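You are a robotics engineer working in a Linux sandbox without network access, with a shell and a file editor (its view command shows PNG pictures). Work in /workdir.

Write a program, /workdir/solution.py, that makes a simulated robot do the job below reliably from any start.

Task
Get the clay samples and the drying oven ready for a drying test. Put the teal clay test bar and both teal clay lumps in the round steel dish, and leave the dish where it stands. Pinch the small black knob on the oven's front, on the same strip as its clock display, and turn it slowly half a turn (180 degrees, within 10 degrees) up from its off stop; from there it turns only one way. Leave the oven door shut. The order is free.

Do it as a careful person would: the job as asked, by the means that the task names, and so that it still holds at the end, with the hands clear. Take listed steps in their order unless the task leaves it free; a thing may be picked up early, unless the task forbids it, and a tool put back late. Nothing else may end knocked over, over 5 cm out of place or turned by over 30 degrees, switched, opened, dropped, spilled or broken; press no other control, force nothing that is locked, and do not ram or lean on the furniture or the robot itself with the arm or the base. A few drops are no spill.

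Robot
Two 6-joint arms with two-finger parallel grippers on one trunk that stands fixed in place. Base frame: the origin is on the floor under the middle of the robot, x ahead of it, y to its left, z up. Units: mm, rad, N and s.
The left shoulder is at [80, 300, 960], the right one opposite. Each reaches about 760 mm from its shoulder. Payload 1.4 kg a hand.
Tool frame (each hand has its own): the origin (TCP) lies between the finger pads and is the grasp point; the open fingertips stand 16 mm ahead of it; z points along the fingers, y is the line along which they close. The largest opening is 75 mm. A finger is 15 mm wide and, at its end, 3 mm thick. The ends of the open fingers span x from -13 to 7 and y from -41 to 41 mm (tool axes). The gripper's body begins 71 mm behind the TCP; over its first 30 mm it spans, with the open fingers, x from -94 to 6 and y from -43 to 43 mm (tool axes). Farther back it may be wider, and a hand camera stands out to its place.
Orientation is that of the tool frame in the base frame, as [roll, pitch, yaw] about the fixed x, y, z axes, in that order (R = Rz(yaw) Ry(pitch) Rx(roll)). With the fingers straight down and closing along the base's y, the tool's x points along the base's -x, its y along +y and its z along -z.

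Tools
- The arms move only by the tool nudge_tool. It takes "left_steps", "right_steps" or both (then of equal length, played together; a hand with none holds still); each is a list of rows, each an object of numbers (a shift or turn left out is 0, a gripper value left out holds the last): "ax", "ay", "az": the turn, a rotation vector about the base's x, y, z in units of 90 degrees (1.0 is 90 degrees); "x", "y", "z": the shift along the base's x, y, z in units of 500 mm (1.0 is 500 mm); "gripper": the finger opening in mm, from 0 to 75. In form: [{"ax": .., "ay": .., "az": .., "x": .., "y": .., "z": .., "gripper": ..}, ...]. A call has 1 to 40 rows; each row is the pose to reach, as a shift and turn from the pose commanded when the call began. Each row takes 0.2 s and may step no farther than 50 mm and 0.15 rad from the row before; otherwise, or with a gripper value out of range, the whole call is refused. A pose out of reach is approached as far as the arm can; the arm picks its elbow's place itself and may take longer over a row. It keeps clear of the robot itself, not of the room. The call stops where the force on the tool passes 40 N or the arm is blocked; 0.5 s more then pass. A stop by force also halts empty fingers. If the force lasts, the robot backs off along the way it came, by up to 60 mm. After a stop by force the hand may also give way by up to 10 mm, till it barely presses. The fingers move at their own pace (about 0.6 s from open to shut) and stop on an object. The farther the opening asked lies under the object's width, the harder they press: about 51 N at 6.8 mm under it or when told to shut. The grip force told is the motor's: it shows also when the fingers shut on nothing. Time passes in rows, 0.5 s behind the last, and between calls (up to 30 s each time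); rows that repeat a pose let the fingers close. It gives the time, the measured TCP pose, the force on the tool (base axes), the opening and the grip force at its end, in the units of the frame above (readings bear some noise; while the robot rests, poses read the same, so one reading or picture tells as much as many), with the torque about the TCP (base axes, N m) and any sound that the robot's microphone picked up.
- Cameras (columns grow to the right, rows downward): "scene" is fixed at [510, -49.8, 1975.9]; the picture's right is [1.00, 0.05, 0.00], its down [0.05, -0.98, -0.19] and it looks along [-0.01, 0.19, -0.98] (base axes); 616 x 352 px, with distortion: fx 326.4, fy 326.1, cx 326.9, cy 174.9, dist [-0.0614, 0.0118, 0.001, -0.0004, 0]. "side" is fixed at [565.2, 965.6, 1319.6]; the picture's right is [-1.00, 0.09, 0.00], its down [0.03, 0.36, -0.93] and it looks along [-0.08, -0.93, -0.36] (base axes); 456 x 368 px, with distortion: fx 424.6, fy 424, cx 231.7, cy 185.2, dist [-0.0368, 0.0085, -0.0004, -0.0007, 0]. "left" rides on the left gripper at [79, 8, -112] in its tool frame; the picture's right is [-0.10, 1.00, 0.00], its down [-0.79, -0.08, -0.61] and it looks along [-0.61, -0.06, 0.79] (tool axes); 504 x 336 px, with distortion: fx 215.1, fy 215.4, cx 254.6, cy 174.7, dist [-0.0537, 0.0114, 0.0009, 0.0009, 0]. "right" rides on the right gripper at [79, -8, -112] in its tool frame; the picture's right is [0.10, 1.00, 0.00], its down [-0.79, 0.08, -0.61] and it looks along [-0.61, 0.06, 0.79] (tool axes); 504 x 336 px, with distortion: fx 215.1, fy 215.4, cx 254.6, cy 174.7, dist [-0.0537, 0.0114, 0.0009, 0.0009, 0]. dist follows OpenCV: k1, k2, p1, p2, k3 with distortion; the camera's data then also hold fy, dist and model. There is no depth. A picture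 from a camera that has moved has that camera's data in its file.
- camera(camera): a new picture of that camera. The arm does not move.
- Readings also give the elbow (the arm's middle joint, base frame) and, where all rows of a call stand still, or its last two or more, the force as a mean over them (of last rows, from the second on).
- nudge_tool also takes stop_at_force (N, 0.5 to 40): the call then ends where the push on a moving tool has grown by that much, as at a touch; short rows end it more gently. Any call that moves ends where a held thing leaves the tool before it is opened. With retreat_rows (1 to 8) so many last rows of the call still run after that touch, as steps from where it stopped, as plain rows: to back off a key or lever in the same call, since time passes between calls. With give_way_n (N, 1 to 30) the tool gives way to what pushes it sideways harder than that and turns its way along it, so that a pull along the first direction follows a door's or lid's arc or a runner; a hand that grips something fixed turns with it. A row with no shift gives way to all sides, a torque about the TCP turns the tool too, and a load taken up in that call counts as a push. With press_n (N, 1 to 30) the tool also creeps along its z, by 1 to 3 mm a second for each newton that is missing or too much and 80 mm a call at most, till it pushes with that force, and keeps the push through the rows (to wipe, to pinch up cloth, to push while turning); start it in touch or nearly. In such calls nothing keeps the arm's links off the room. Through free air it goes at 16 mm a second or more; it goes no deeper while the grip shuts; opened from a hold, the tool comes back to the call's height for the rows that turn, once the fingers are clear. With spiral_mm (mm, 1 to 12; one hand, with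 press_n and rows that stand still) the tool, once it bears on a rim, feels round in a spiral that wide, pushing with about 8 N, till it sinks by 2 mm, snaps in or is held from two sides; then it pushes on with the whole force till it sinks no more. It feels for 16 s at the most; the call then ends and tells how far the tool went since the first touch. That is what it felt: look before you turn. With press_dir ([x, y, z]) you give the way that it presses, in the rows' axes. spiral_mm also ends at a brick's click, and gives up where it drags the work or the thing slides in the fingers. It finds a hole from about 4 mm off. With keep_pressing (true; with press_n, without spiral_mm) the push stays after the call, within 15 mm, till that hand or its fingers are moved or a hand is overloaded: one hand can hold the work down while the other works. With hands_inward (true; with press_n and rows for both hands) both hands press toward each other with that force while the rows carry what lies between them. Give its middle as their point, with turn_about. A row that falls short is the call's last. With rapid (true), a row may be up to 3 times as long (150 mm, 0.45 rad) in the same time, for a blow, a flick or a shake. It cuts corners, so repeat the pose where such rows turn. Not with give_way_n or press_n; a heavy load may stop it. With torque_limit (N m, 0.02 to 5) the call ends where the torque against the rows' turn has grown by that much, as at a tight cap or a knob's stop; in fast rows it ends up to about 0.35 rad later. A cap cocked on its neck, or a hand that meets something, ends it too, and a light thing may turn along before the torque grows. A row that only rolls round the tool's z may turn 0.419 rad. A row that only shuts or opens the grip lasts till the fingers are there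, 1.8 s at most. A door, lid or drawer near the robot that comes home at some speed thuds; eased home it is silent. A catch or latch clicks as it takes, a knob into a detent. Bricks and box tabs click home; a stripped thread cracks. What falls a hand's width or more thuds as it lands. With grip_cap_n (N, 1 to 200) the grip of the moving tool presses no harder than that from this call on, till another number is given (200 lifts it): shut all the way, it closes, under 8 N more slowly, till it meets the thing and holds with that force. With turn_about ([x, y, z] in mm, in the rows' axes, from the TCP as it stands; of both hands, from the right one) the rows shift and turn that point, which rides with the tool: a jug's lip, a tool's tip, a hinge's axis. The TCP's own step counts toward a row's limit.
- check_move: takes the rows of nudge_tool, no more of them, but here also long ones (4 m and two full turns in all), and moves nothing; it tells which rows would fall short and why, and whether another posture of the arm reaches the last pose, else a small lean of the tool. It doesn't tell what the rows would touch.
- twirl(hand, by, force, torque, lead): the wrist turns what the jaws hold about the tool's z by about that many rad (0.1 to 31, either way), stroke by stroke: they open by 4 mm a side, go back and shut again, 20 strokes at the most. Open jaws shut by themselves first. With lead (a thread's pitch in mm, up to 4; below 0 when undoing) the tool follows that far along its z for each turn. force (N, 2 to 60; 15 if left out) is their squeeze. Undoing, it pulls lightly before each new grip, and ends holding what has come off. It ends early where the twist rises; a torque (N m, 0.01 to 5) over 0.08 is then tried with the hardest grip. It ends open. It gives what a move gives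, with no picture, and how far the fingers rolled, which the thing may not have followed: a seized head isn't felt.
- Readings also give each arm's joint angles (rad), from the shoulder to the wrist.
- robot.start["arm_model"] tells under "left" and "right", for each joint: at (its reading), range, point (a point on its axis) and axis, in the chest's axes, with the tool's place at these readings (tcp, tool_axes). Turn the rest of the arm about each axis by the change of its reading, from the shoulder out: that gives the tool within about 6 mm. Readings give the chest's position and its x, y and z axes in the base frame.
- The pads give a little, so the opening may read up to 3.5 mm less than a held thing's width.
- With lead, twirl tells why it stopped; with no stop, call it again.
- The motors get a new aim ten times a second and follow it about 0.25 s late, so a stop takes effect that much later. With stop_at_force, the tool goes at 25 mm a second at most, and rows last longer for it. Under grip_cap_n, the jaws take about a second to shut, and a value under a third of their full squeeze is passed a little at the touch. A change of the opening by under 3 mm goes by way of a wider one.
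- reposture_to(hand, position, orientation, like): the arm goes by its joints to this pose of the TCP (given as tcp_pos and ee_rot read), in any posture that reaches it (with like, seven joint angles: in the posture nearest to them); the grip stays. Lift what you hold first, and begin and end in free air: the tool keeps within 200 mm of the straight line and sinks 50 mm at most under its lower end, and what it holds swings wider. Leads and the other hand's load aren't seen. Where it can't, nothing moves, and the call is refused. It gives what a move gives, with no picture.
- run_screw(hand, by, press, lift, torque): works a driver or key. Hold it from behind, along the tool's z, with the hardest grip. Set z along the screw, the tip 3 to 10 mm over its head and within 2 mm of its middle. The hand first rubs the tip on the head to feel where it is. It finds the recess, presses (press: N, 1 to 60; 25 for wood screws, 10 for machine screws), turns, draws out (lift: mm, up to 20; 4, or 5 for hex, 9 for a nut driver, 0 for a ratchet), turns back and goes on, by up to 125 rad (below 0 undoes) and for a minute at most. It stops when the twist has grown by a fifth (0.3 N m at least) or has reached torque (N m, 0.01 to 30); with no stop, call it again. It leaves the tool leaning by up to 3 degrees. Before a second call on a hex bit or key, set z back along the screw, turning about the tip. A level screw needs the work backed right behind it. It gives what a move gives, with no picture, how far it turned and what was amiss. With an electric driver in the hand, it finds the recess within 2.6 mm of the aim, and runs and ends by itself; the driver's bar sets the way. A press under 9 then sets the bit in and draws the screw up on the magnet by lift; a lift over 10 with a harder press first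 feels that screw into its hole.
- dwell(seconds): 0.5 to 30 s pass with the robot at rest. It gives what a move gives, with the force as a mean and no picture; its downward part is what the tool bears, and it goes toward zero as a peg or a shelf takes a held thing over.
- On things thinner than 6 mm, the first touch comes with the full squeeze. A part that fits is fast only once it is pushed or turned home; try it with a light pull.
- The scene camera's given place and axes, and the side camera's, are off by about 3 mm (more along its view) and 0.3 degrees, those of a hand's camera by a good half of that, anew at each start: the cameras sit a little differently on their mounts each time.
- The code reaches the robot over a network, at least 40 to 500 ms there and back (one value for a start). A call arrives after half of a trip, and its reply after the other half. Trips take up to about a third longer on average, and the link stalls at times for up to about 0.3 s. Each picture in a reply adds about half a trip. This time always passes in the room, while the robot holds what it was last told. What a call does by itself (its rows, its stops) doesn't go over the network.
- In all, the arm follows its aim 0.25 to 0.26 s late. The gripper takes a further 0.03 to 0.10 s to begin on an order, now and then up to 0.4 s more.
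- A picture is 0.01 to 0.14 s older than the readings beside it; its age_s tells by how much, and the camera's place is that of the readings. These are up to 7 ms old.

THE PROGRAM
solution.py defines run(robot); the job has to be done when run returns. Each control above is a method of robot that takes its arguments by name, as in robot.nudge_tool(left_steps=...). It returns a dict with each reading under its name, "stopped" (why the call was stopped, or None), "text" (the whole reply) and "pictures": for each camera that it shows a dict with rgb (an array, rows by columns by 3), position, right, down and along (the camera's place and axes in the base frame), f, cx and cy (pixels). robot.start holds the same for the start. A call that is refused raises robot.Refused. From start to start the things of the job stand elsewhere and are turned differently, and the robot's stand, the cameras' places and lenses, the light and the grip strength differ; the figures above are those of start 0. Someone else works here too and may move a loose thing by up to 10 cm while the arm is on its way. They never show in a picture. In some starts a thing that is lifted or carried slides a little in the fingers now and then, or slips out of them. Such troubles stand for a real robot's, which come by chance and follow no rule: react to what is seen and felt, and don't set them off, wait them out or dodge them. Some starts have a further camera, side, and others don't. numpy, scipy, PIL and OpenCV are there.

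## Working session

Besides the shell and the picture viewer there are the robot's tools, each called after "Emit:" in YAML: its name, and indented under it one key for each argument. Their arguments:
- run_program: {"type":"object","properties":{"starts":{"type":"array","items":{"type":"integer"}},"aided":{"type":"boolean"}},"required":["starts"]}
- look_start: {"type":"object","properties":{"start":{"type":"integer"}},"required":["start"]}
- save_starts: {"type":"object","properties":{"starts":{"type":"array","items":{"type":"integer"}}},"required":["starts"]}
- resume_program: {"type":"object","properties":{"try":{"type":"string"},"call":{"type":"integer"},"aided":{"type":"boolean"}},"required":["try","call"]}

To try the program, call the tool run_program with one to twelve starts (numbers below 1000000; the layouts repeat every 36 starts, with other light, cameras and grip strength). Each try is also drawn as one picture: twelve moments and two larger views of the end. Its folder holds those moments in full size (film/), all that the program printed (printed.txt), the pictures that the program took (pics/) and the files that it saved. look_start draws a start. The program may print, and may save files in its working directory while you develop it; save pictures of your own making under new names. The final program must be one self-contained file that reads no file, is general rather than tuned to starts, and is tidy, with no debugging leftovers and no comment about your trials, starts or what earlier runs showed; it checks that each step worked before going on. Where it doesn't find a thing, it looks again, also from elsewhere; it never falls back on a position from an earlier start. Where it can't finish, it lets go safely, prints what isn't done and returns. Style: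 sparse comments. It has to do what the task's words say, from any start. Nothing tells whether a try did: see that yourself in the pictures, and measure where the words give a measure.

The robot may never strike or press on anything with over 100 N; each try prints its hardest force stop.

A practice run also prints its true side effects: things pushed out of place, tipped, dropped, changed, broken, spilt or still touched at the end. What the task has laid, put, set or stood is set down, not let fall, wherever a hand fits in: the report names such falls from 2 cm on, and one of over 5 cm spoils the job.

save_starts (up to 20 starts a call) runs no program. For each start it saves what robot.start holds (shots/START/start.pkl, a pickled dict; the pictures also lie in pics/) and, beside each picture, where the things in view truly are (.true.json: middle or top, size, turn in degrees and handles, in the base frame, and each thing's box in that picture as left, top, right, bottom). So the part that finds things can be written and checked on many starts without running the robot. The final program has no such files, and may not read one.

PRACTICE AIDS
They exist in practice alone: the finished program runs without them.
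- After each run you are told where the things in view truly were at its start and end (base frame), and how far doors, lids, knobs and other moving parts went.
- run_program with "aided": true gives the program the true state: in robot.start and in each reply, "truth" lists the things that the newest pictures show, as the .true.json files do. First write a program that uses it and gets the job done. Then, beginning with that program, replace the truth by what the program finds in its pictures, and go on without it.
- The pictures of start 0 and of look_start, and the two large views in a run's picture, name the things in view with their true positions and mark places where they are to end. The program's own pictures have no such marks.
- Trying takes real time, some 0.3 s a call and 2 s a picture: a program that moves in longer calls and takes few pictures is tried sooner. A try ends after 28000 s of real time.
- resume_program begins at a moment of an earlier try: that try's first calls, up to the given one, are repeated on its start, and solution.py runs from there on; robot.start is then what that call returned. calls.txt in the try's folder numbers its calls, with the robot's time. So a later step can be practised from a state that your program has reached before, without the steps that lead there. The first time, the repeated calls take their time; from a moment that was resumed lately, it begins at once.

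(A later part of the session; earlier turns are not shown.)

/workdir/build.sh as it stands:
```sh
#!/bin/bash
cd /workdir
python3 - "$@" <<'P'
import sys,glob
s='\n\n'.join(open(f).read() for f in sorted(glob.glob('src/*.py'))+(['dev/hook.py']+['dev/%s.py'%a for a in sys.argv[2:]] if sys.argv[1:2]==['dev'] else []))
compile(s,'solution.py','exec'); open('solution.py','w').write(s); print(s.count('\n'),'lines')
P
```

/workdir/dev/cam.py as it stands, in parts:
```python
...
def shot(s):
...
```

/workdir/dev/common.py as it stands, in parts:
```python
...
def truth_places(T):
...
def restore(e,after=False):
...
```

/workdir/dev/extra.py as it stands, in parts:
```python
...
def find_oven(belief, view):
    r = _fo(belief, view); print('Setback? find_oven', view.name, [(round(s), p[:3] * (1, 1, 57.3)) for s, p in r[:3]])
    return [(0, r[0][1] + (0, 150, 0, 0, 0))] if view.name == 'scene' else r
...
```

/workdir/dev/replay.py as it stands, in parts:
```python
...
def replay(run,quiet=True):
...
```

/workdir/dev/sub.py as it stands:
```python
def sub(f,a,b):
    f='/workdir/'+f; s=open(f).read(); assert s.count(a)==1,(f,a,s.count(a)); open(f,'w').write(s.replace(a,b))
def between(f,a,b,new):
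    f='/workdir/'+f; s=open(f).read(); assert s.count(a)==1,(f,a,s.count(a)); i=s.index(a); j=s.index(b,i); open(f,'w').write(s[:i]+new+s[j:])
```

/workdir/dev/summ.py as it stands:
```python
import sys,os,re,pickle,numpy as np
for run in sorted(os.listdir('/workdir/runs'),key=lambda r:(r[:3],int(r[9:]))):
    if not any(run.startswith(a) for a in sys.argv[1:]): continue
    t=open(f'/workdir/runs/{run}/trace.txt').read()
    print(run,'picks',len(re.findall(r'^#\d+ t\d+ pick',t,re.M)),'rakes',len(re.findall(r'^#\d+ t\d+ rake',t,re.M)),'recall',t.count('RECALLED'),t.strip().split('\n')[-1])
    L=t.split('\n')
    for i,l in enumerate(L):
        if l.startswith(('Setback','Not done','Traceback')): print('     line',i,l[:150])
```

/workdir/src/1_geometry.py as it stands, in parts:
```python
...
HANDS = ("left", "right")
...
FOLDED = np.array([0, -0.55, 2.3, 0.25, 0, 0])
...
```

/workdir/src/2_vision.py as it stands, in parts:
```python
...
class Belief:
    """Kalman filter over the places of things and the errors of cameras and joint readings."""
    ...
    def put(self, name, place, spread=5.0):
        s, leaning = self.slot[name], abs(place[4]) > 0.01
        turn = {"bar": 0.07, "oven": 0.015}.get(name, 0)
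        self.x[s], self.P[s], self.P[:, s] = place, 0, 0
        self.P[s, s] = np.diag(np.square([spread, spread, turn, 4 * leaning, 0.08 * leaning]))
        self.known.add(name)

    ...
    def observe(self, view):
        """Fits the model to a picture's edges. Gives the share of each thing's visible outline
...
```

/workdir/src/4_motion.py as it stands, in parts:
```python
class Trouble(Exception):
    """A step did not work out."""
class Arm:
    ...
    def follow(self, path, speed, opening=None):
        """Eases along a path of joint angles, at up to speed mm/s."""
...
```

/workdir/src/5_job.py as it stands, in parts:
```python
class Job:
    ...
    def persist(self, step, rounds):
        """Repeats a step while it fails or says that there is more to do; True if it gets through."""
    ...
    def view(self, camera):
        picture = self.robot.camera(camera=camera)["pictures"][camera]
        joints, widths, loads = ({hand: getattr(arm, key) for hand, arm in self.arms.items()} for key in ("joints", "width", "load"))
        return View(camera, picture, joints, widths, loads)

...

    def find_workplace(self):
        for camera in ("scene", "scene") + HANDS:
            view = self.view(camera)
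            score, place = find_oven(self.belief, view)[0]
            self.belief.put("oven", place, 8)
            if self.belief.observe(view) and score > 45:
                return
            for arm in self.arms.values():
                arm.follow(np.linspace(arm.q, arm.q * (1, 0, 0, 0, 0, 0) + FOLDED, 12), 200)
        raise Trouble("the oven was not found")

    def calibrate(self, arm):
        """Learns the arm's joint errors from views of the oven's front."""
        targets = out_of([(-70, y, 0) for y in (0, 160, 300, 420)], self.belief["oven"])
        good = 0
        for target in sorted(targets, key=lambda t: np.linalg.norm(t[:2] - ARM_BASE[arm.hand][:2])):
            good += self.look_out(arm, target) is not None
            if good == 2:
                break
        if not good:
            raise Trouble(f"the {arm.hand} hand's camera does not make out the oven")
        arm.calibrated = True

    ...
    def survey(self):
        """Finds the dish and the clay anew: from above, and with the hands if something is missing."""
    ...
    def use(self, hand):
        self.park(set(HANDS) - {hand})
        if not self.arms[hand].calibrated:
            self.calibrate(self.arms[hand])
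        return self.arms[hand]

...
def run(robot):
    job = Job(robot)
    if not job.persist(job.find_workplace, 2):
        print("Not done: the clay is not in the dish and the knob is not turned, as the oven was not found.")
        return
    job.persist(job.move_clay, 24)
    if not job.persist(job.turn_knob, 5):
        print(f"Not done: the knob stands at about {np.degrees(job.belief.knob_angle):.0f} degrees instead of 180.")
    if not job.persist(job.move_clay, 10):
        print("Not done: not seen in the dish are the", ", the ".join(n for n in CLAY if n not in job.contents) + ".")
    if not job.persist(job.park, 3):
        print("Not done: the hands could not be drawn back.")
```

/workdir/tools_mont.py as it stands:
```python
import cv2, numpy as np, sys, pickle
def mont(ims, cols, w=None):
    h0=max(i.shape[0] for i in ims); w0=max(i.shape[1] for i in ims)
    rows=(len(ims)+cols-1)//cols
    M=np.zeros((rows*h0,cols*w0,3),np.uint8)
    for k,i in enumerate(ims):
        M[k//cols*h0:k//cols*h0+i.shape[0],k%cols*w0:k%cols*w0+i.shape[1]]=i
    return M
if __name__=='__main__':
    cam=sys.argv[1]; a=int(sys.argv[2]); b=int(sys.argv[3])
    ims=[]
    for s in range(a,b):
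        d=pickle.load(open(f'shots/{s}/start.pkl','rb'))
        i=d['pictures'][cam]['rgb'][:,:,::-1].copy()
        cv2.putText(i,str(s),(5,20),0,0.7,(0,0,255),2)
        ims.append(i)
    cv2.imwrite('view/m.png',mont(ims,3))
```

```bash
cd /workdir/dev && cat > t_clock.py <<'E'
from common import *
for s in (2,16,27,31):
    O=replay('035_start%d'%s); W=truth_places(shot(s)[1])['oven']
    views=[restore(e)[1] for e in O[1:4]]
    for sc,p in find_oven(Belief(),views[0])[:6]:
        b=Belief(); b.put('oven',p,8)
        sh=[round(float(b.observe(v).get('oven',0)),2) for v in views]
        print(s,round(sc),((p-W)[:3]*(1,1,57.3)).round(),sh,((b['oven']-W)[:3]*(1,1,57.3)).round())
E
python3 t_clock.py
```

```text
2 111 [ 3. -9.  0.] [1.0, 0.99, 1.0] [-1. -7.  0.]
2 77 [12. -3.  3.] [0.8, 0.99, 1.0] [ 1. -4.  1.]
2 61 [ -7. -15.  -3.] [0.99, 0.99, 1.0] [ -3. -10.  -0.]
2 57 [-31.  25.   0.] [0.77, 0.78, 0.96] [-19.  18.   0.]
2 38 [-18.  29.   3.] [0.73, 0.98, 0.96] [-6.  9.  1.]
2 31 [-82.  68.  -3.] [0.78, 0.0, 0.0] [-77.  67.  -0.]
16 92 [0. 0. 0.] [0.97, 0.99, 0.91] [ 3. -3.  0.]
16 59 [11.  2.  3.] [0.97, 0.99, 0.92] [ 5. -1.  1.]
16 53 [-5.  4. -2.] [0.97, 0.99, 0.91] [ 2. -2.  0.]
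16 44 [ 0. 48.  0.] [0.78, 0.86, 0.79] [ 2. 33.  0.]
16 37 [-44.   5.   1.] [0.62, 0.95, 0.88] [-18.  -3.   0.]
16 28 [236.   0.   0.] [0.0, 0.0, 0.0] [236.   0.   0.]
27 62 [-4.  0.  0.] [0.9, 0.97, 0.9] [3. 2. 0.]
27 49 [-9. -8. -2.] [0.91, 1.0, 0.9] [ 3.  0. -0.]
27 41 [-4. 84.  0.] [0.71, 0.71, 0.0] [-3. 83.  0.]
27 33 [-6. 72. -2.] [0.72, 0.71, 0.0] [-4. 80. -0.]
27 24 [-911. -383.  -90.] [0.56, 0.0, 0.0] [-912. -381.  -90.]
27 24 [-951. -383.  -90.] [0.59, 0.0, 0.0] [-956. -381.  -90.]
31 68 [ 0. -6.  0.] [0.94, 0.93, 0.93] [ 4. -1.  0.]
31 43 [ 0. 26.  0.] [0.93, 0.91, 0.93] [6. 2. 0.]
31 39 [12. -0.  3.] [0.91, 0.94, 0.93] [6. 1. 1.]
31 37 [ 4. -1.  3.] [0.9, 0.94, 0.93] [5. 1. 0.]
31 35 [ -7. -11.  -3.] [0.95, 0.93, 0.93] [ 2. -3. -0.]
31 34 [ 10. -14.  -4.] [0.93, 0.91, 0.93] [ 6. -4. -0.]
```

```bash
cd /workdir && python3 - <<'E'
import sys; sys.path.insert(0,'dev')
from sub import *
between('src/5_job.py',"    def find_workplace(self):","    def calibrate(self, arm):",'''    def find_workplace(self):
        """Finds the oven from above. On a second attempt the arms fold away and their cameras help to decide."""
        for arm in self.arms.values() if self.setbacks else ():
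            arm.follow(np.linspace(arm.q, arm.q * (1, 0, 0, 0, 0, 0) + FOLDED, 12), 200)
        views = [self.view(camera) for camera in ("scene",) + HANDS * bool(self.setbacks)]
        for rank, (score, place) in enumerate(find_oven(self.belief, views[0])[:6]):
            trial = Belief()
            trial.put("oven", place, 8)
            above, *level = [trial.observe(view).get("oven", 0) for view in views]
            if min(above, max(level, default=0)) > 0.8 or (above and rank == 0 and score > 45):
                self.belief.put("oven", place, 8)
                self.belief.observe(views[0])
                return
        raise Trouble("the oven was not found")

''')
sub('src/5_job.py',"job.persist(job.find_workplace, 2)","job.persist(job.find_workplace, 4)")
E
cat > dev/extra.py <<'E'
_fo = find_oven
def find_oven(belief, view):
    r = _fo(belief, view)
    return [(50, r[0][1] + (0, 150, 0, 0, 0))] * 0 + [(s / 3, p) for s, p in r[3:4] + r[:3]]
def rr(robot):
    j = Job(robot); ok = j.persist(j.find_workplace, 4); print('Setback? found', ok, j.belief['oven'])
    if ok: j.survey(); j.use('left')
real_run = rr
E
./build.sh dev extra
```

```text
1712 lines
```

Emit:
run_program:
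  starts: [2,27]
  aided: true

```text
start 2: the program ran to its end; ended at 32 s after 15 calls; force stops 0; side effects: none; picture: runs/036_start2/film.png
truly, at the start (base frame, mm): clay test bar middle [448.0, 515.0, 912.0], turned -22.0 degrees; steel parts dish middle [586.0, 268.0, 921.0], turned -29.0 degrees; clay lump middle [253.0, 601.0, 909.0], turned -22.0 degrees; clay lump middle [321.0, 626.0, 910.0], turned 31.0 degrees; drying oven heat dial middle [667.0, 328.0, 972.0], turned to 0.0 degrees (shut 0.0, open 270.0); bench scale tare button middle [252.0, 846.0, 964.0], slid to -0.0 (shut 0.0, open 2.0)
truly, at the end (base frame, mm): clay test bar middle [448.0, 515.0, 912.0], turned -22.0 degrees; steel parts dish middle [586.0, 268.0, 921.0], turned -29.0 degrees; clay lump middle [253.0, 601.0, 909.0], turned -22.0 degrees; clay lump middle [321.0, 626.0, 910.0], turned 31.0 degrees; drying oven heat dial middle [667.0, 328.0, 972.0], turned to 0.0 degrees (shut 0.0, open 270.0); drying oven door middle [569.0, 451.0, 1255.0], turned to 0.0 degrees (shut 0.0, open 110.0); bench scale tare button middle [252.0, 846.0, 964.0], slid to -0.0 (shut 0.0, open 2.0)
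truly, parts that move: drying oven heat dial turns from 0 (shut) to 270 (open) degrees: 0 at the start, 0 to 0 on the way, 0 at the end; bench scale tare button slides from 0 (shut) to 2 (open) mm: -0 at the start, -0 to -0 on the way, -0 at the end; drying oven door turns from 0 (shut) to 110 (open) degrees: 0 at the start, 0 to 0 on the way, 0 at the end

start 27: the program ran to its end; ended at 23 s after 13 calls; force stops 0; side effects: none; picture: runs/036_start27/film.png
truly, at the start (base frame, mm): clay test bar middle [634.0, -34.0, 912.0], turned -108.0 degrees; steel parts dish middle [601.0, -274.0, 921.0], turned -119.0 degrees; clay lump middle [557.0, 45.0, 909.0], turned 166.0 degrees; clay lump middle [579.0, 203.0, 910.0], turned 65.0 degrees; drying oven heat dial middle [704.0, -340.0, 972.0], turned to 0.0 degrees (shut 0.0, open 270.0); bench scale tare button middle [776.0, 320.0, 964.0], slid to -0.0 (shut 0.0, open 2.0)
truly, at the end (base frame, mm): clay test bar middle [634.0, -34.0, 912.0], turned -108.0 degrees; steel parts dish middle [601.0, -274.0, 921.0], turned -119.0 degrees; clay lump middle [557.0, 45.0, 909.0], turned 166.0 degrees; clay lump middle [579.0, 203.0, 910.0], turned 65.0 degrees; drying oven heat dial middle [704.0, -340.0, 972.0], turned to 0.0 degrees (shut 0.0, open 270.0); drying oven door middle [721.0, -183.0, 1255.0], turned to 0.0 degrees (shut 0.0, open 110.0); bench scale tare button middle [776.0, 320.0, 964.0], slid to -0.0 (shut 0.0, open 2.0)
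truly, parts that move: drying oven heat dial turns from 0 (shut) to 270 (open) degrees: 0 at the start, 0 to 0 on the way, 0 at the end; bench scale tare button slides from 0 (shut) to 2 (open) mm: -0 at the start, -0 to -0 on the way, -0 at the end; drying oven door turns from 0 (shut) to 110 (open) degrees: 0 at the start, 0 to 0 on the way, 0 at the end
```

```bash
cd /workdir && python3 dev/summ.py 036; grep -h -A1 "survey() ->" runs/036*/trace.txt | cut -c1-260; tail -n 4 runs/036*/trace.txt | cut -c1-200
```

```text
036_start2 picks 0 rakes 0 recall 0 END calls 15 clock 31 cpu 8
     line 4 Setback: the oven was not found.
     line 14 Setback? found True [677.4 328.7   0.8   0.    0. ]
036_start27 picks 0 rakes 0 recall 0 END calls 13 clock 23 cpu 9
     line 4 Setback: the oven was not found.
     line 14 Setback? found True [ 711.6 -340.4    0.     0.     0. ]
   #11 survey() -> None {bar:[447.8 509.6 158.9   0.    0. ] dish:[586.6 262.8   0.    0.    0. ] firs:[251.7 594.   45.3   0.    0. ] oven:[675.4 330.4  45.3   0.    0. ] seco:[317.2 622.5  45.3   0.    0. ]} in []
      TRUE bar[448.0, 515.0, 912.0, -22.0, 0] dish[586.0, 268.0, 921.0, -29.0, 0] lump0[253.0, 601.0, 909.0, -22.0, 22] lump1[321.0, 626.0, 910.0, 31.0, 26]
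--
   #9 survey() -> None {bar:[630.4 -34.3  70.6   0.    0. ] dish:[ 597.9 -274.5    0.     0.     0. ] firs:[552.7  45.1   0.1   0.    0. ] oven:[ 712.1 -340.8    0.1    0.     0. ] seco:[573.1 203.9   0.1   0.    0. ]} in []
      TRUE bar[634.0, -34.0, 912.0, -108.0, 0] dish[601.0, -274.0, 921.0, -119.0, 0] lump0[557.0, 45.0, 909.0, 166.0, 22] lump1[579.0, 203.0, 910.0, 65.0, 26]
==> runs/036_start2/trace.txt <==
      #14 t31 l rows 6 tcp [ 337.   416.8 1012.3] F [-4.4  0.4 -4.1] w 75.1 0.1  
   #15 observe(view:left) -> {bar:0.83 dish:0.89 firs:1.00 oven:0.95 seco:1.00} off [-0.   0.8 -0.8  1.6 -0.3 -2.3] tcp [-1.3 -2.9 -2.3]
   #15 look_out(left [412.9 491.7   0. ]) -> view:left 
END calls 15 clock 31 cpu 8

==> runs/036_start27/trace.txt <==
      #12 t23 l rows 5 tcp [ 488.9   -2.2 1007.7] F [-3.3  3.1 -3.3] w 74.9 0.0  
   #13 observe(view:left) -> {bar:0.94 dish:0.88 firs:1.00 oven:0.84 seco:1.00} off [-0.3  0.9 -1.9  2.7  1.   2.5] tcp [-2.8  5.  -0.5]
   #13 look_out(left [641.8 -40.9   0. ]) -> view:left 
END calls 13 clock 23 cpu 9
```

```bash
cd /workdir && cat build.sh && wc -l src/* && ls runs | tail -5
```

```text
#!/bin/bash
cd /workdir
python3 - "$@" <<'P'
import sys,glob
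s='\n\n'.join(open(f).read() for f in sorted(glob.glob('src/*.py'))+(['dev/hook.py']+['dev/%s.py'%a for a in sys.argv[2:]] if sys.argv[1:2]==['dev'] else []))
compile(s,'solution.py','exec'); open('solution.py','w').write(s); print(s.count('\n'),'lines')
P
  202 src/1_geometry.py
  472 src/2_vision.py
  328 src/3_planning.py
  162 src/4_motion.py
  433 src/5_job.py
 1597 total
035_start2
035_start27
035_start31
036_start2
036_start27
```

```bash
cd /workdir && cat src/5_job.py
```

```text
class Job:
    def __init__(self, robot):
        self.robot, self.belief = robot, Belief()
        self.arms = {hand: Arm(robot, self.belief, hand) for hand in HANDS}
        self.rng = np.random.default_rng(1)
        self.setbacks = self.rakes = self.bar_checks = 0
        self.doubted, self.filling = [], {}
        self.bar_laid, self.tumbled_from, self.slips = False, np.zeros(3), []

    def persist(self, step, rounds):
        """Repeats a step while it fails or says that there is more to do; True if it gets through."""
        self.setbacks = 0
        for _ in range(rounds):
            try:
                if not step():
                    return True
                self.setbacks = 0
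            except (Trouble, ValueError, self.robot.Refused) as trouble:
                print(f"Setback: {trouble}.")
                self.setbacks += 1
                if self.setbacks > 7:
                    break
        return False

    # Looking

    @property
    def clay(self):
        return {name: self.belief[name] for name in CLAY if name in self.belief.known}

    @property
    def contents(self):
        return {name: place for name, place in self.clay.items() if lies_in(name, place, self.belief["dish"])}

    def room(self, brush=0.0):
        return Room(self.belief, brush)

    def view(self, camera):
        picture = self.robot.camera(camera=camera)["pictures"][camera]
        joints, widths, loads = ({hand: getattr(arm, key) for hand, arm in self.arms.items()} for key in ("joints", "width", "load"))
        return View(camera, picture, joints, widths, loads)

    def look(self, camera, needed="oven"):
        """Refines the belief with a picture. If the needed thing or the dish is not where it
        should be, that calls for a new survey, unless one has already found it in that place again."""
        view = self.view(camera)
        share = {"dish": 1.0, needed: 0.0, **self.belief.observe(view)}
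        for name in (needed, "dish"):
            place = self.belief[name][:2]
            if share[name] < (0.5 if name == needed else 0.3) and all(np.linalg.norm(place - p) > 12 for p in self.doubted):
                self.doubted.append(place)
                raise Trouble(f"the {name} is not seen where it was")
        return view

    def look_out(self, arm, target):
        """A picture of a point on the bench from the hand's camera, if the arm gets there."""
        q = lookout(self.room(), arm.hand, target)
        if q is None:
            return None
        self.travel(arm, q, OPEN)
        view = self.view(arm.hand)
        return view if self.belief.observe(view) else None

    def find_workplace(self):
        """Finds the oven from above. On a second attempt the arms fold away and their cameras help to decide."""
        for arm in self.arms.values() if self.setbacks else ():
            arm.follow(np.linspace(arm.q, arm.q * (1, 0, 0, 0, 0, 0) + FOLDED, 12), 200)
        views = [self.view(camera) for camera in ("scene",) + HANDS * bool(self.setbacks)]
        for rank, (score, place) in enumerate(find_oven(self.belief, views[0])[:6]):
            trial = Belief()
            trial.put("oven", place, 8)
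            above, *level = [trial.observe(view).get("oven", 0) for view in views]
            if min(above, max(level, default=0)) > 0.8 or (above and rank == 0 and score > 45):
                self.belief.put("oven", place, 8)
                self.belief.observe(views[0])
                return
        raise Trouble("the oven was not found")

    def calibrate(self, arm):
        """Learns the arm's joint errors from views of the oven's front."""
        targets = out_of([(-70, y, 0) for y in (0, 160, 300, 420)], self.belief["oven"])
        good = 0
        for target in sorted(targets, key=lambda t: np.linalg.norm(t[:2] - ARM_BASE[arm.hand][:2])):
            good += self.look_out(arm, target) is not None
            if good == 2:
                break
        if not good:
            raise Trouble(f"the {arm.hand} hand's camera does not make out the oven")
        arm.calibrated = True

    def verify(self, view, places, spread, least):
        """Takes up those of the places at which a picture shows enough of the thing's outline."""
        for name, place in places.items():
            self.belief.put(name, place, spread)
        share = self.belief.observe(view)
        for name in places:
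            self.belief.put(name, self.belief[name], 4)
            if share.get(name, 0.5) < least:
                self.belief.known.discard(name)

    def take_stock(self, view):
        """Adds what a picture shows to what is known, beginning with how the dish was last filled."""
        if "dish" not in self.belief.known:
            score, dish = find_dish(self.belief, view)
            if score < 0.38:
                return
            self.belief.put("dish", dish)
            self.verify(view, {name: place + dish for name, place in self.filling.items()}, 6, 0.55)
        self.verify(view, find_clay(self.belief, view), 8, 0.35)
        self.belief.put("dish", self.belief["dish"], 4)
        self.recall()

    def recall(self):
        """Pieces in the dish may hide one another; those known to have been there still are."""
        for kind in KINDS:
            seen = [place[:2] for name, place in self.contents.items() if name in kind]
            earlier = [place + self.belief["dish"] for name, place in self.filling.items() if name in kind]
            earlier.sort(key=lambda place: min([np.linalg.norm(place[:2] - other) for other in seen], default=0))
            for name, place in zip([name for name in kind if name not in self.clay], earlier[len(seen):]):
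                self.belief.put(name, place)

    def suspect_perched(self):
        """A lump that slipped over the bar in the dish and is seen nowhere else will lie on top of it."""
        bar = self.belief["bar"]
        slips = [into(p, bar) for p in self.slips[::-1] if "bar" in self.contents]
        slips = [x for x, y, _ in slips if abs(x) < 65 and abs(y) < 30]
        for name, x in zip([name for name in LUMPS if name not in self.clay], slips):
            spot = out_of((np.clip(x, -40, 40), 0, BENCH_Z), bar)
            self.belief.put(name, np.r_[spot[:2], 0, bar[3] + 27, 0], 9)

    def survey(self):
        """Finds the dish and the clay anew: from above, and with the hands if something is missing."""
        self.park()
        if "dish" in self.belief.known:
            self.filling = {name: place - self.belief["dish"] for name, place in self.contents.items()}
        self.belief.known = {"oven"}
        self.take_stock(self.view("scene"))
        targets = [(-110, y, 0) for y in (80, 240, 400, 560, -70, 720)] + [(60, 480, 0)]
        for target in out_of(targets, self.belief["oven"]):
            if len(self.clay) == len(CLAY):
                break
            arm = min(self.arms.values(), key=lambda a: np.linalg.norm(target[:2] - ARM_BASE[a.hand][:2]))
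            view = self.look_out(self.use(arm.hand), target + self.setbacks * self.rng.normal(0, 12, 3))
            if view is not None:
                self.take_stock(view)
        self.suspect_perched()

    # Moving

    def travel(self, arm, q, opening):
        path = route(self.room(), arm.hand, arm.q, q, opening, self.rng)
        if path is None:
            raise Trouble(f"the {arm.hand} arm has no free way")
        arm.follow(path, 200, opening)

    def park(self, hands=HANDS):
        for hand in hands:
            arm, rest = self.arms[hand], rest_joints(self.room().without("dish", *CLAY), hand)
            if abs(arm.q - rest).max() > 0.15:
                self.travel(arm, rest, arm.width)
                arm.anchor()

    def use(self, hand):
        self.park(set(HANDS) - {hand})
        if not self.arms[hand].calibrated:
            self.calibrate(self.arms[hand])
        return self.arms[hand]

    def top(self, arm):
        """The nearby pose in which the fingers or their load are higher than the dish's rim."""
        (p, R), front = arm.pose, arm.front
        over_dish = np.linalg.norm(front[:, :2] - self.belief["dish"][:2], axis=1).min() < DISH_R
        part = max(1 - (front[:, 2].min() - BENCH_Z) / RISE, 0)
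        return p + part * (RISE * Z if over_dish else way_out(R)), R

    def carry(self, arm, name, goal):
        room = self.room()
        path = carry_route(room, arm.hand, self.top(arm), goal, arm.width, arm.load, self.rng)
        if path is None:
            raise Trouble(f"the {arm.hand} arm has no free way with its load")
        path = skim(room, arm.hand, path, arm.width, arm.load, 14 if name == "bar" else 4)
        arm.follow(np.vstack([arm.q, path]), 130)

    # The clay

    def slots(self, name):
        others = {other: place for other, place in self.contents.items() if other != name}
        return dish_slots(name, self.belief["dish"], others, set(CLAY) - {name, *others})

    def target(self, plan, width, load):
        """The place for a held piece, the tool's pose there, and the way up to carrying height."""
        spot = plan.spot
        if spot is None:
            slots = self.slots(plan.name)
            slack = drop_slack(self.room().without(plan.name), plan.hand, plan.name, plan.hold, slots, width)
            value = merit(slack) - 0.3 * abs(wrap(slots[0][:, 2] - plan.heading))
            spot = slots[0][np.argmax(value + 0.3 * self.setbacks * self.rng.normal(size=len(value)))]
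        p, R = pinch_pose(plan.name, plan.hold, spot, spot[2])
        p[2] += max(BENCH_Z + spot[3] - (p + load @ R.T)[:, 2].min(), 0)
        return spot, p, R, way_out(R, spot[3])

    def grasp(self, plan):
        place = self.belief[plan.name]
        heading = plan.heading + (wrap(place[2] - plan.heading, np.pi) if plan.name == "bar" else 0)
        p, R = pinch_pose(plan.name, plan.hold, place, heading)
        return p, R, way_out(R, place[3])

    def outline(self, name, p, R):
        """A piece in the tool's frame, once the fingers have centred it."""
        points = (out_of(SHAPES[name], self.belief[name]) - p) @ R
        return points - points.mean(0) * Y

    def can_carry(self, plan, start, load):
        room, width = self.room().without(plan.name), grip_width(plan.name)
        _, p, R, way = self.target(plan, width, load)
        return carry_route(room, plan.hand, start, (p + way, R), width, load, self.rng) is not None

    def feasible(self, plan):
        p, R, way = self.grasp(plan)
        return self.can_carry(plan, (p + way, R), self.outline(plan.name, p, R))

    def transfers(self, name, brush):
        return plan_transfers(self.room(brush).without(name), name, self.belief[name], self.slots(name))

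    def next_move(self, loose):
        """The bar before the lumps; with room to spare, else brushing past things, else by raking.
        After setbacks the choice is varied."""
        def ranked(plans, variety):
            return sorted(plans, key=lambda plan: variety * self.rng.normal() - plan.merit)

        groups = [[name for name in loose if name in kind] for kind in KINDS]
        for names in groups if self.setbacks < 4 else groups[::-1]:
            for brush in (0, 8):
                plans = ranked([plan for name in names for plan in self.transfers(name, brush)], self.setbacks)
                for plan in filter(self.feasible, plans[:8]):
                    return plan
            rakes = [plan for name in names for plan in plan_rakes(self.room().without(name), name, self.belief[name])]
            if rakes:
                return ranked(rakes, self.rakes + self.setbacks)[0]
        raise Trouble(f"the {loose[0]} cannot be reached")

    def pick(self, arm, plan):
        name, bar = plan.name, plan.name == "bar"
        p, R, way = self.grasp(plan)
        self.travel(arm, inverse(arm.hand, p + way, R), plan.hold.opening)
        for _ in range(3):
            self.belief.loosen([name], 7)
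            self.look(arm.hand, name)
            before, (p, R, way) = p, self.grasp(plan)
            arm.settle(p + way, R, 3, 2)
            if np.linalg.norm(p - before) < 6:
                break
        arm.line(p + 0.55 * way, R, 60)
        if arm.approach(p, R, 2.0) > 10:
            raise Trouble(f"the fingers do not get round the {name}")
        if not bar and self.belief[name][3] < 2 * DISH_FLOOR:
            arm.press(p - 5 * Z, R)
        arm.grip(0, 200 if bar else 28)
        width, (p, R) = arm.width, arm.pose
        if width < 18:
            raise Trouble(f"the fingers missed the {name}")
        arm.load, arm.weight = self.outline(name, p, R), 1.0 if bar else 0.35
        self.belief.known.discard(name)
        arm.line(p + SKIM * Z, R, 50)
        if arm.width < width - 4:
            raise Trouble(f"the {name} slides in the fingers")

    def bar_plan(self, arm, plan):
        """A bar that lay on its side is first laid over on the bench. Its top is taken to face away
        from where it was last brought to the dish's rim, over which it will have tumbled."""
        p, dish = arm.pose[0], np.r_[self.belief["dish"][:2], 0]
        if arm.width > 27:
            self.tumbled_from = dish + DISH_R * unit((p - dish) * (1, 1, 0))
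            return plan
        sense = np.copysign(1, (p - self.tumbled_from) @ rot(Z, plan.heading)[:, 1])
        for roll in plan_rolls(self.room(), plan, sense)[:20]:
            if self.can_carry(roll, self.top(arm), arm.load):
                self.tumbled_from = roll.spot[:3] - 200 * sense * rot(Z, roll.spot[2])[:, 1]
                return roll
        raise Trouble("there is no room to lay the bar over")

    def set_down(self, arm, plan):
        """Sets the held piece down in its new place, or else takes it back to above its old one."""
        origin = self.top(arm)
        try:
            self.look("scene")
            for _ in range(3):
                spot, p, R, way = self.target(plan, arm.width + 2, arm.load)
                self.carry(arm, plan.name, (p + way, R))
                if plan.spot is None:
                    before = self.belief["dish"]
                    self.belief.loosen(["dish", *self.contents], 10)
                    self.look(arm.hand, "dish")
                    shift = self.belief["dish"] - before
                    if np.linalg.norm(shift) > 8:
                        continue
                    spot, p = spot + shift, p + shift[:3]
                    arm.settle(p + way, R, 2.5)
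                arm.approach(p, R, 2.5)
                if arm.pose[0][2] < p[2] + 14 + 6 * self.setbacks:
                    arm.load = None
                    self.belief.put(plan.name, spot)
                    self.bar_laid |= plan.name == "bar" and plan.spot is None
                    return
            raise Trouble(f"the {plan.name} cannot be set down")
        except Trouble:
            if arm.load is not None:
                self.carry(arm, plan.name, origin)
            elif plan.name in LUMPS:
                self.slips.append(arm.pose[0] + arm.pose[1] @ PINCH)
            raise

    def let_go(self, arm):
        """Lowers what the hand still holds until it rests, then opens and rises."""
        if arm.load is not None:
            p, R = arm.pose
            with suppress(Trouble):
                arm.approach(p + (BENCH_Z - arm.front[:, 2].min()) * Z, R, 3)
        arm.load, arm.weight = None, 0.0
        p, R = arm.pose
        finger_beneath = abs(R[2, 1]) > 0.7
        if finger_beneath:
            arm.press(p - 8 * Z, R)
        arm.grip(arm.width + 10)
        if finger_beneath:
            arm.line(p - 45 * R[:, 2] * (1, 1, 0), R, 40)
        arm.line(*self.top(arm), 70)

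    def rake(self, arm, plan):
        self.travel(arm, inverse(arm.hand, plan.p + 30 * Z + 0.3 * plan.pull, plan.R), 0)
        before = self.belief[plan.name]
        self.belief.loosen([plan.name], 5)
        self.look(arm.hand, plan.name)
        p = plan.p + (self.belief[plan.name] - before)[:3] * (1, 1, 0)
        self.rakes += 1
        arm.settle(p + 16 * Z, plan.R, 3)
        arm.approach(p, plan.R, 2)
        arm.line(p - 25 * Z, plan.R, 35)
        arm.line(p + plan.pull - 25 * Z, plan.R, 35)

    def move_clay(self):
        """Takes stock and, unless all the clay is seen in the dish, makes one move and says so."""
        self.survey()
        loose = [name for name in self.clay if name not in self.contents]
        if "bar" in loose:
            self.bar_laid = False
        elif "bar" in self.contents and not self.bar_laid and self.bar_checks < 4:
            # A bar that has fallen in may lie on its side.
            self.bar_checks += 1
            loose.append("bar")
        elif len(self.contents) == len(CLAY):
            return False
        if not loose:
            self.setbacks += 2
            raise Trouble("the dish or some of the clay was not found")
        plan = self.next_move(loose)
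        if not self.arms[plan.hand].calibrated:
            self.use(plan.hand)
            plan = self.next_move(loose)
        arm = self.use(plan.hand)
        try:
            if isinstance(plan, Rake):
                self.rake(arm, plan)
            else:
                self.pick(arm, plan)
                self.set_down(arm, self.bar_plan(arm, plan) if plan.name == "bar" else plan)
        finally:
            self.let_go(arm)
        return True

    # The knob

    def spin(self, arm):
        closing = rot(Z, -self.belief["oven"][2]) @ arm.pose[1][:, 1]
        return np.arctan2(closing[2], closing[1])

    def read_knob(self, arm):
        """The knob's angle as seen, if that can be so after what the hand has turned."""
        angle = knob_angle(self.belief, self.look(arm.hand))
        if angle is not None and abs(angle - self.belief.knob_angle) < rad(75):
            self.belief.knob_angle = angle
        return self.belief.knob_angle

    def stroke(self, arm, pose, first, size):
        """Pinches the knob with the hand spun to a first angle, turns it, lets go and draws back."""
        arm.follow(inverse(arm.hand, *pose(np.linspace(self.spin(arm), first, 12), 35)), 150)
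        arm.settle(*pose(first, 35), 3, 1)
        self.look(arm.hand)
        arm.settle(*pose(first, 26), 2.5)
        try:
            if arm.approach(*pose(first, 0), 2.5) < 6:
                arm.grip(0)
                if abs(arm.width - 2 * KNOB_R) < 6:
                    before = self.spin(arm)
                    try:
                        arm.follow(inverse(arm.hand, *pose(before + np.linspace(0, size, 14), 0)), 75)
                    finally:
                        self.belief.knob_angle += self.spin(arm) - before
        finally:
            arm.grip(KNOB_OPENING)
            arm.line(*pose(self.spin(arm), 35), 60)

    def turn_knob(self):
        if self.setbacks:
            self.survey()
        plan = plan_strokes(self.belief)
        arm = self.use(plan.hand)

        def pose(spin, back):
            return knob_pose(self.belief["oven"], plan.tilt, spin, plan.back + back)

        self.travel(arm, inverse(arm.hand, *pose(plan.spin, 35)), KNOB_OPENING)
        for attempt in range(9):
            rest = np.pi - self.read_knob(arm)
            if abs(rest) < rad(4 if attempt < 7 else 6):
                return
            size = rest / np.ceil(abs(rest) / plan.size)
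            self.stroke(arm, pose, plan.spin + (plan.size - size) / 2, size)
        raise Trouble("the knob does not come to half a turn")


def run(robot):
    job = Job(robot)
    if not job.persist(job.find_workplace, 4):
        print("Not done: the clay is not in the dish and the knob is not turned, as the oven was not found.")
        return
    job.persist(job.move_clay, 24)
    if not job.persist(job.turn_knob, 5):
        print(f"Not done: the knob stands at about {np.degrees(job.belief.knob_angle):.0f} degrees instead of 180.")
    if not job.persist(job.move_clay, 10):
        print("Not done: not seen in the dish are the", ", the ".join(n for n in CLAY if n not in job.contents) + ".")
    if not job.persist(job.park, 3):
        print("Not done: the hands could not be drawn back.")
```

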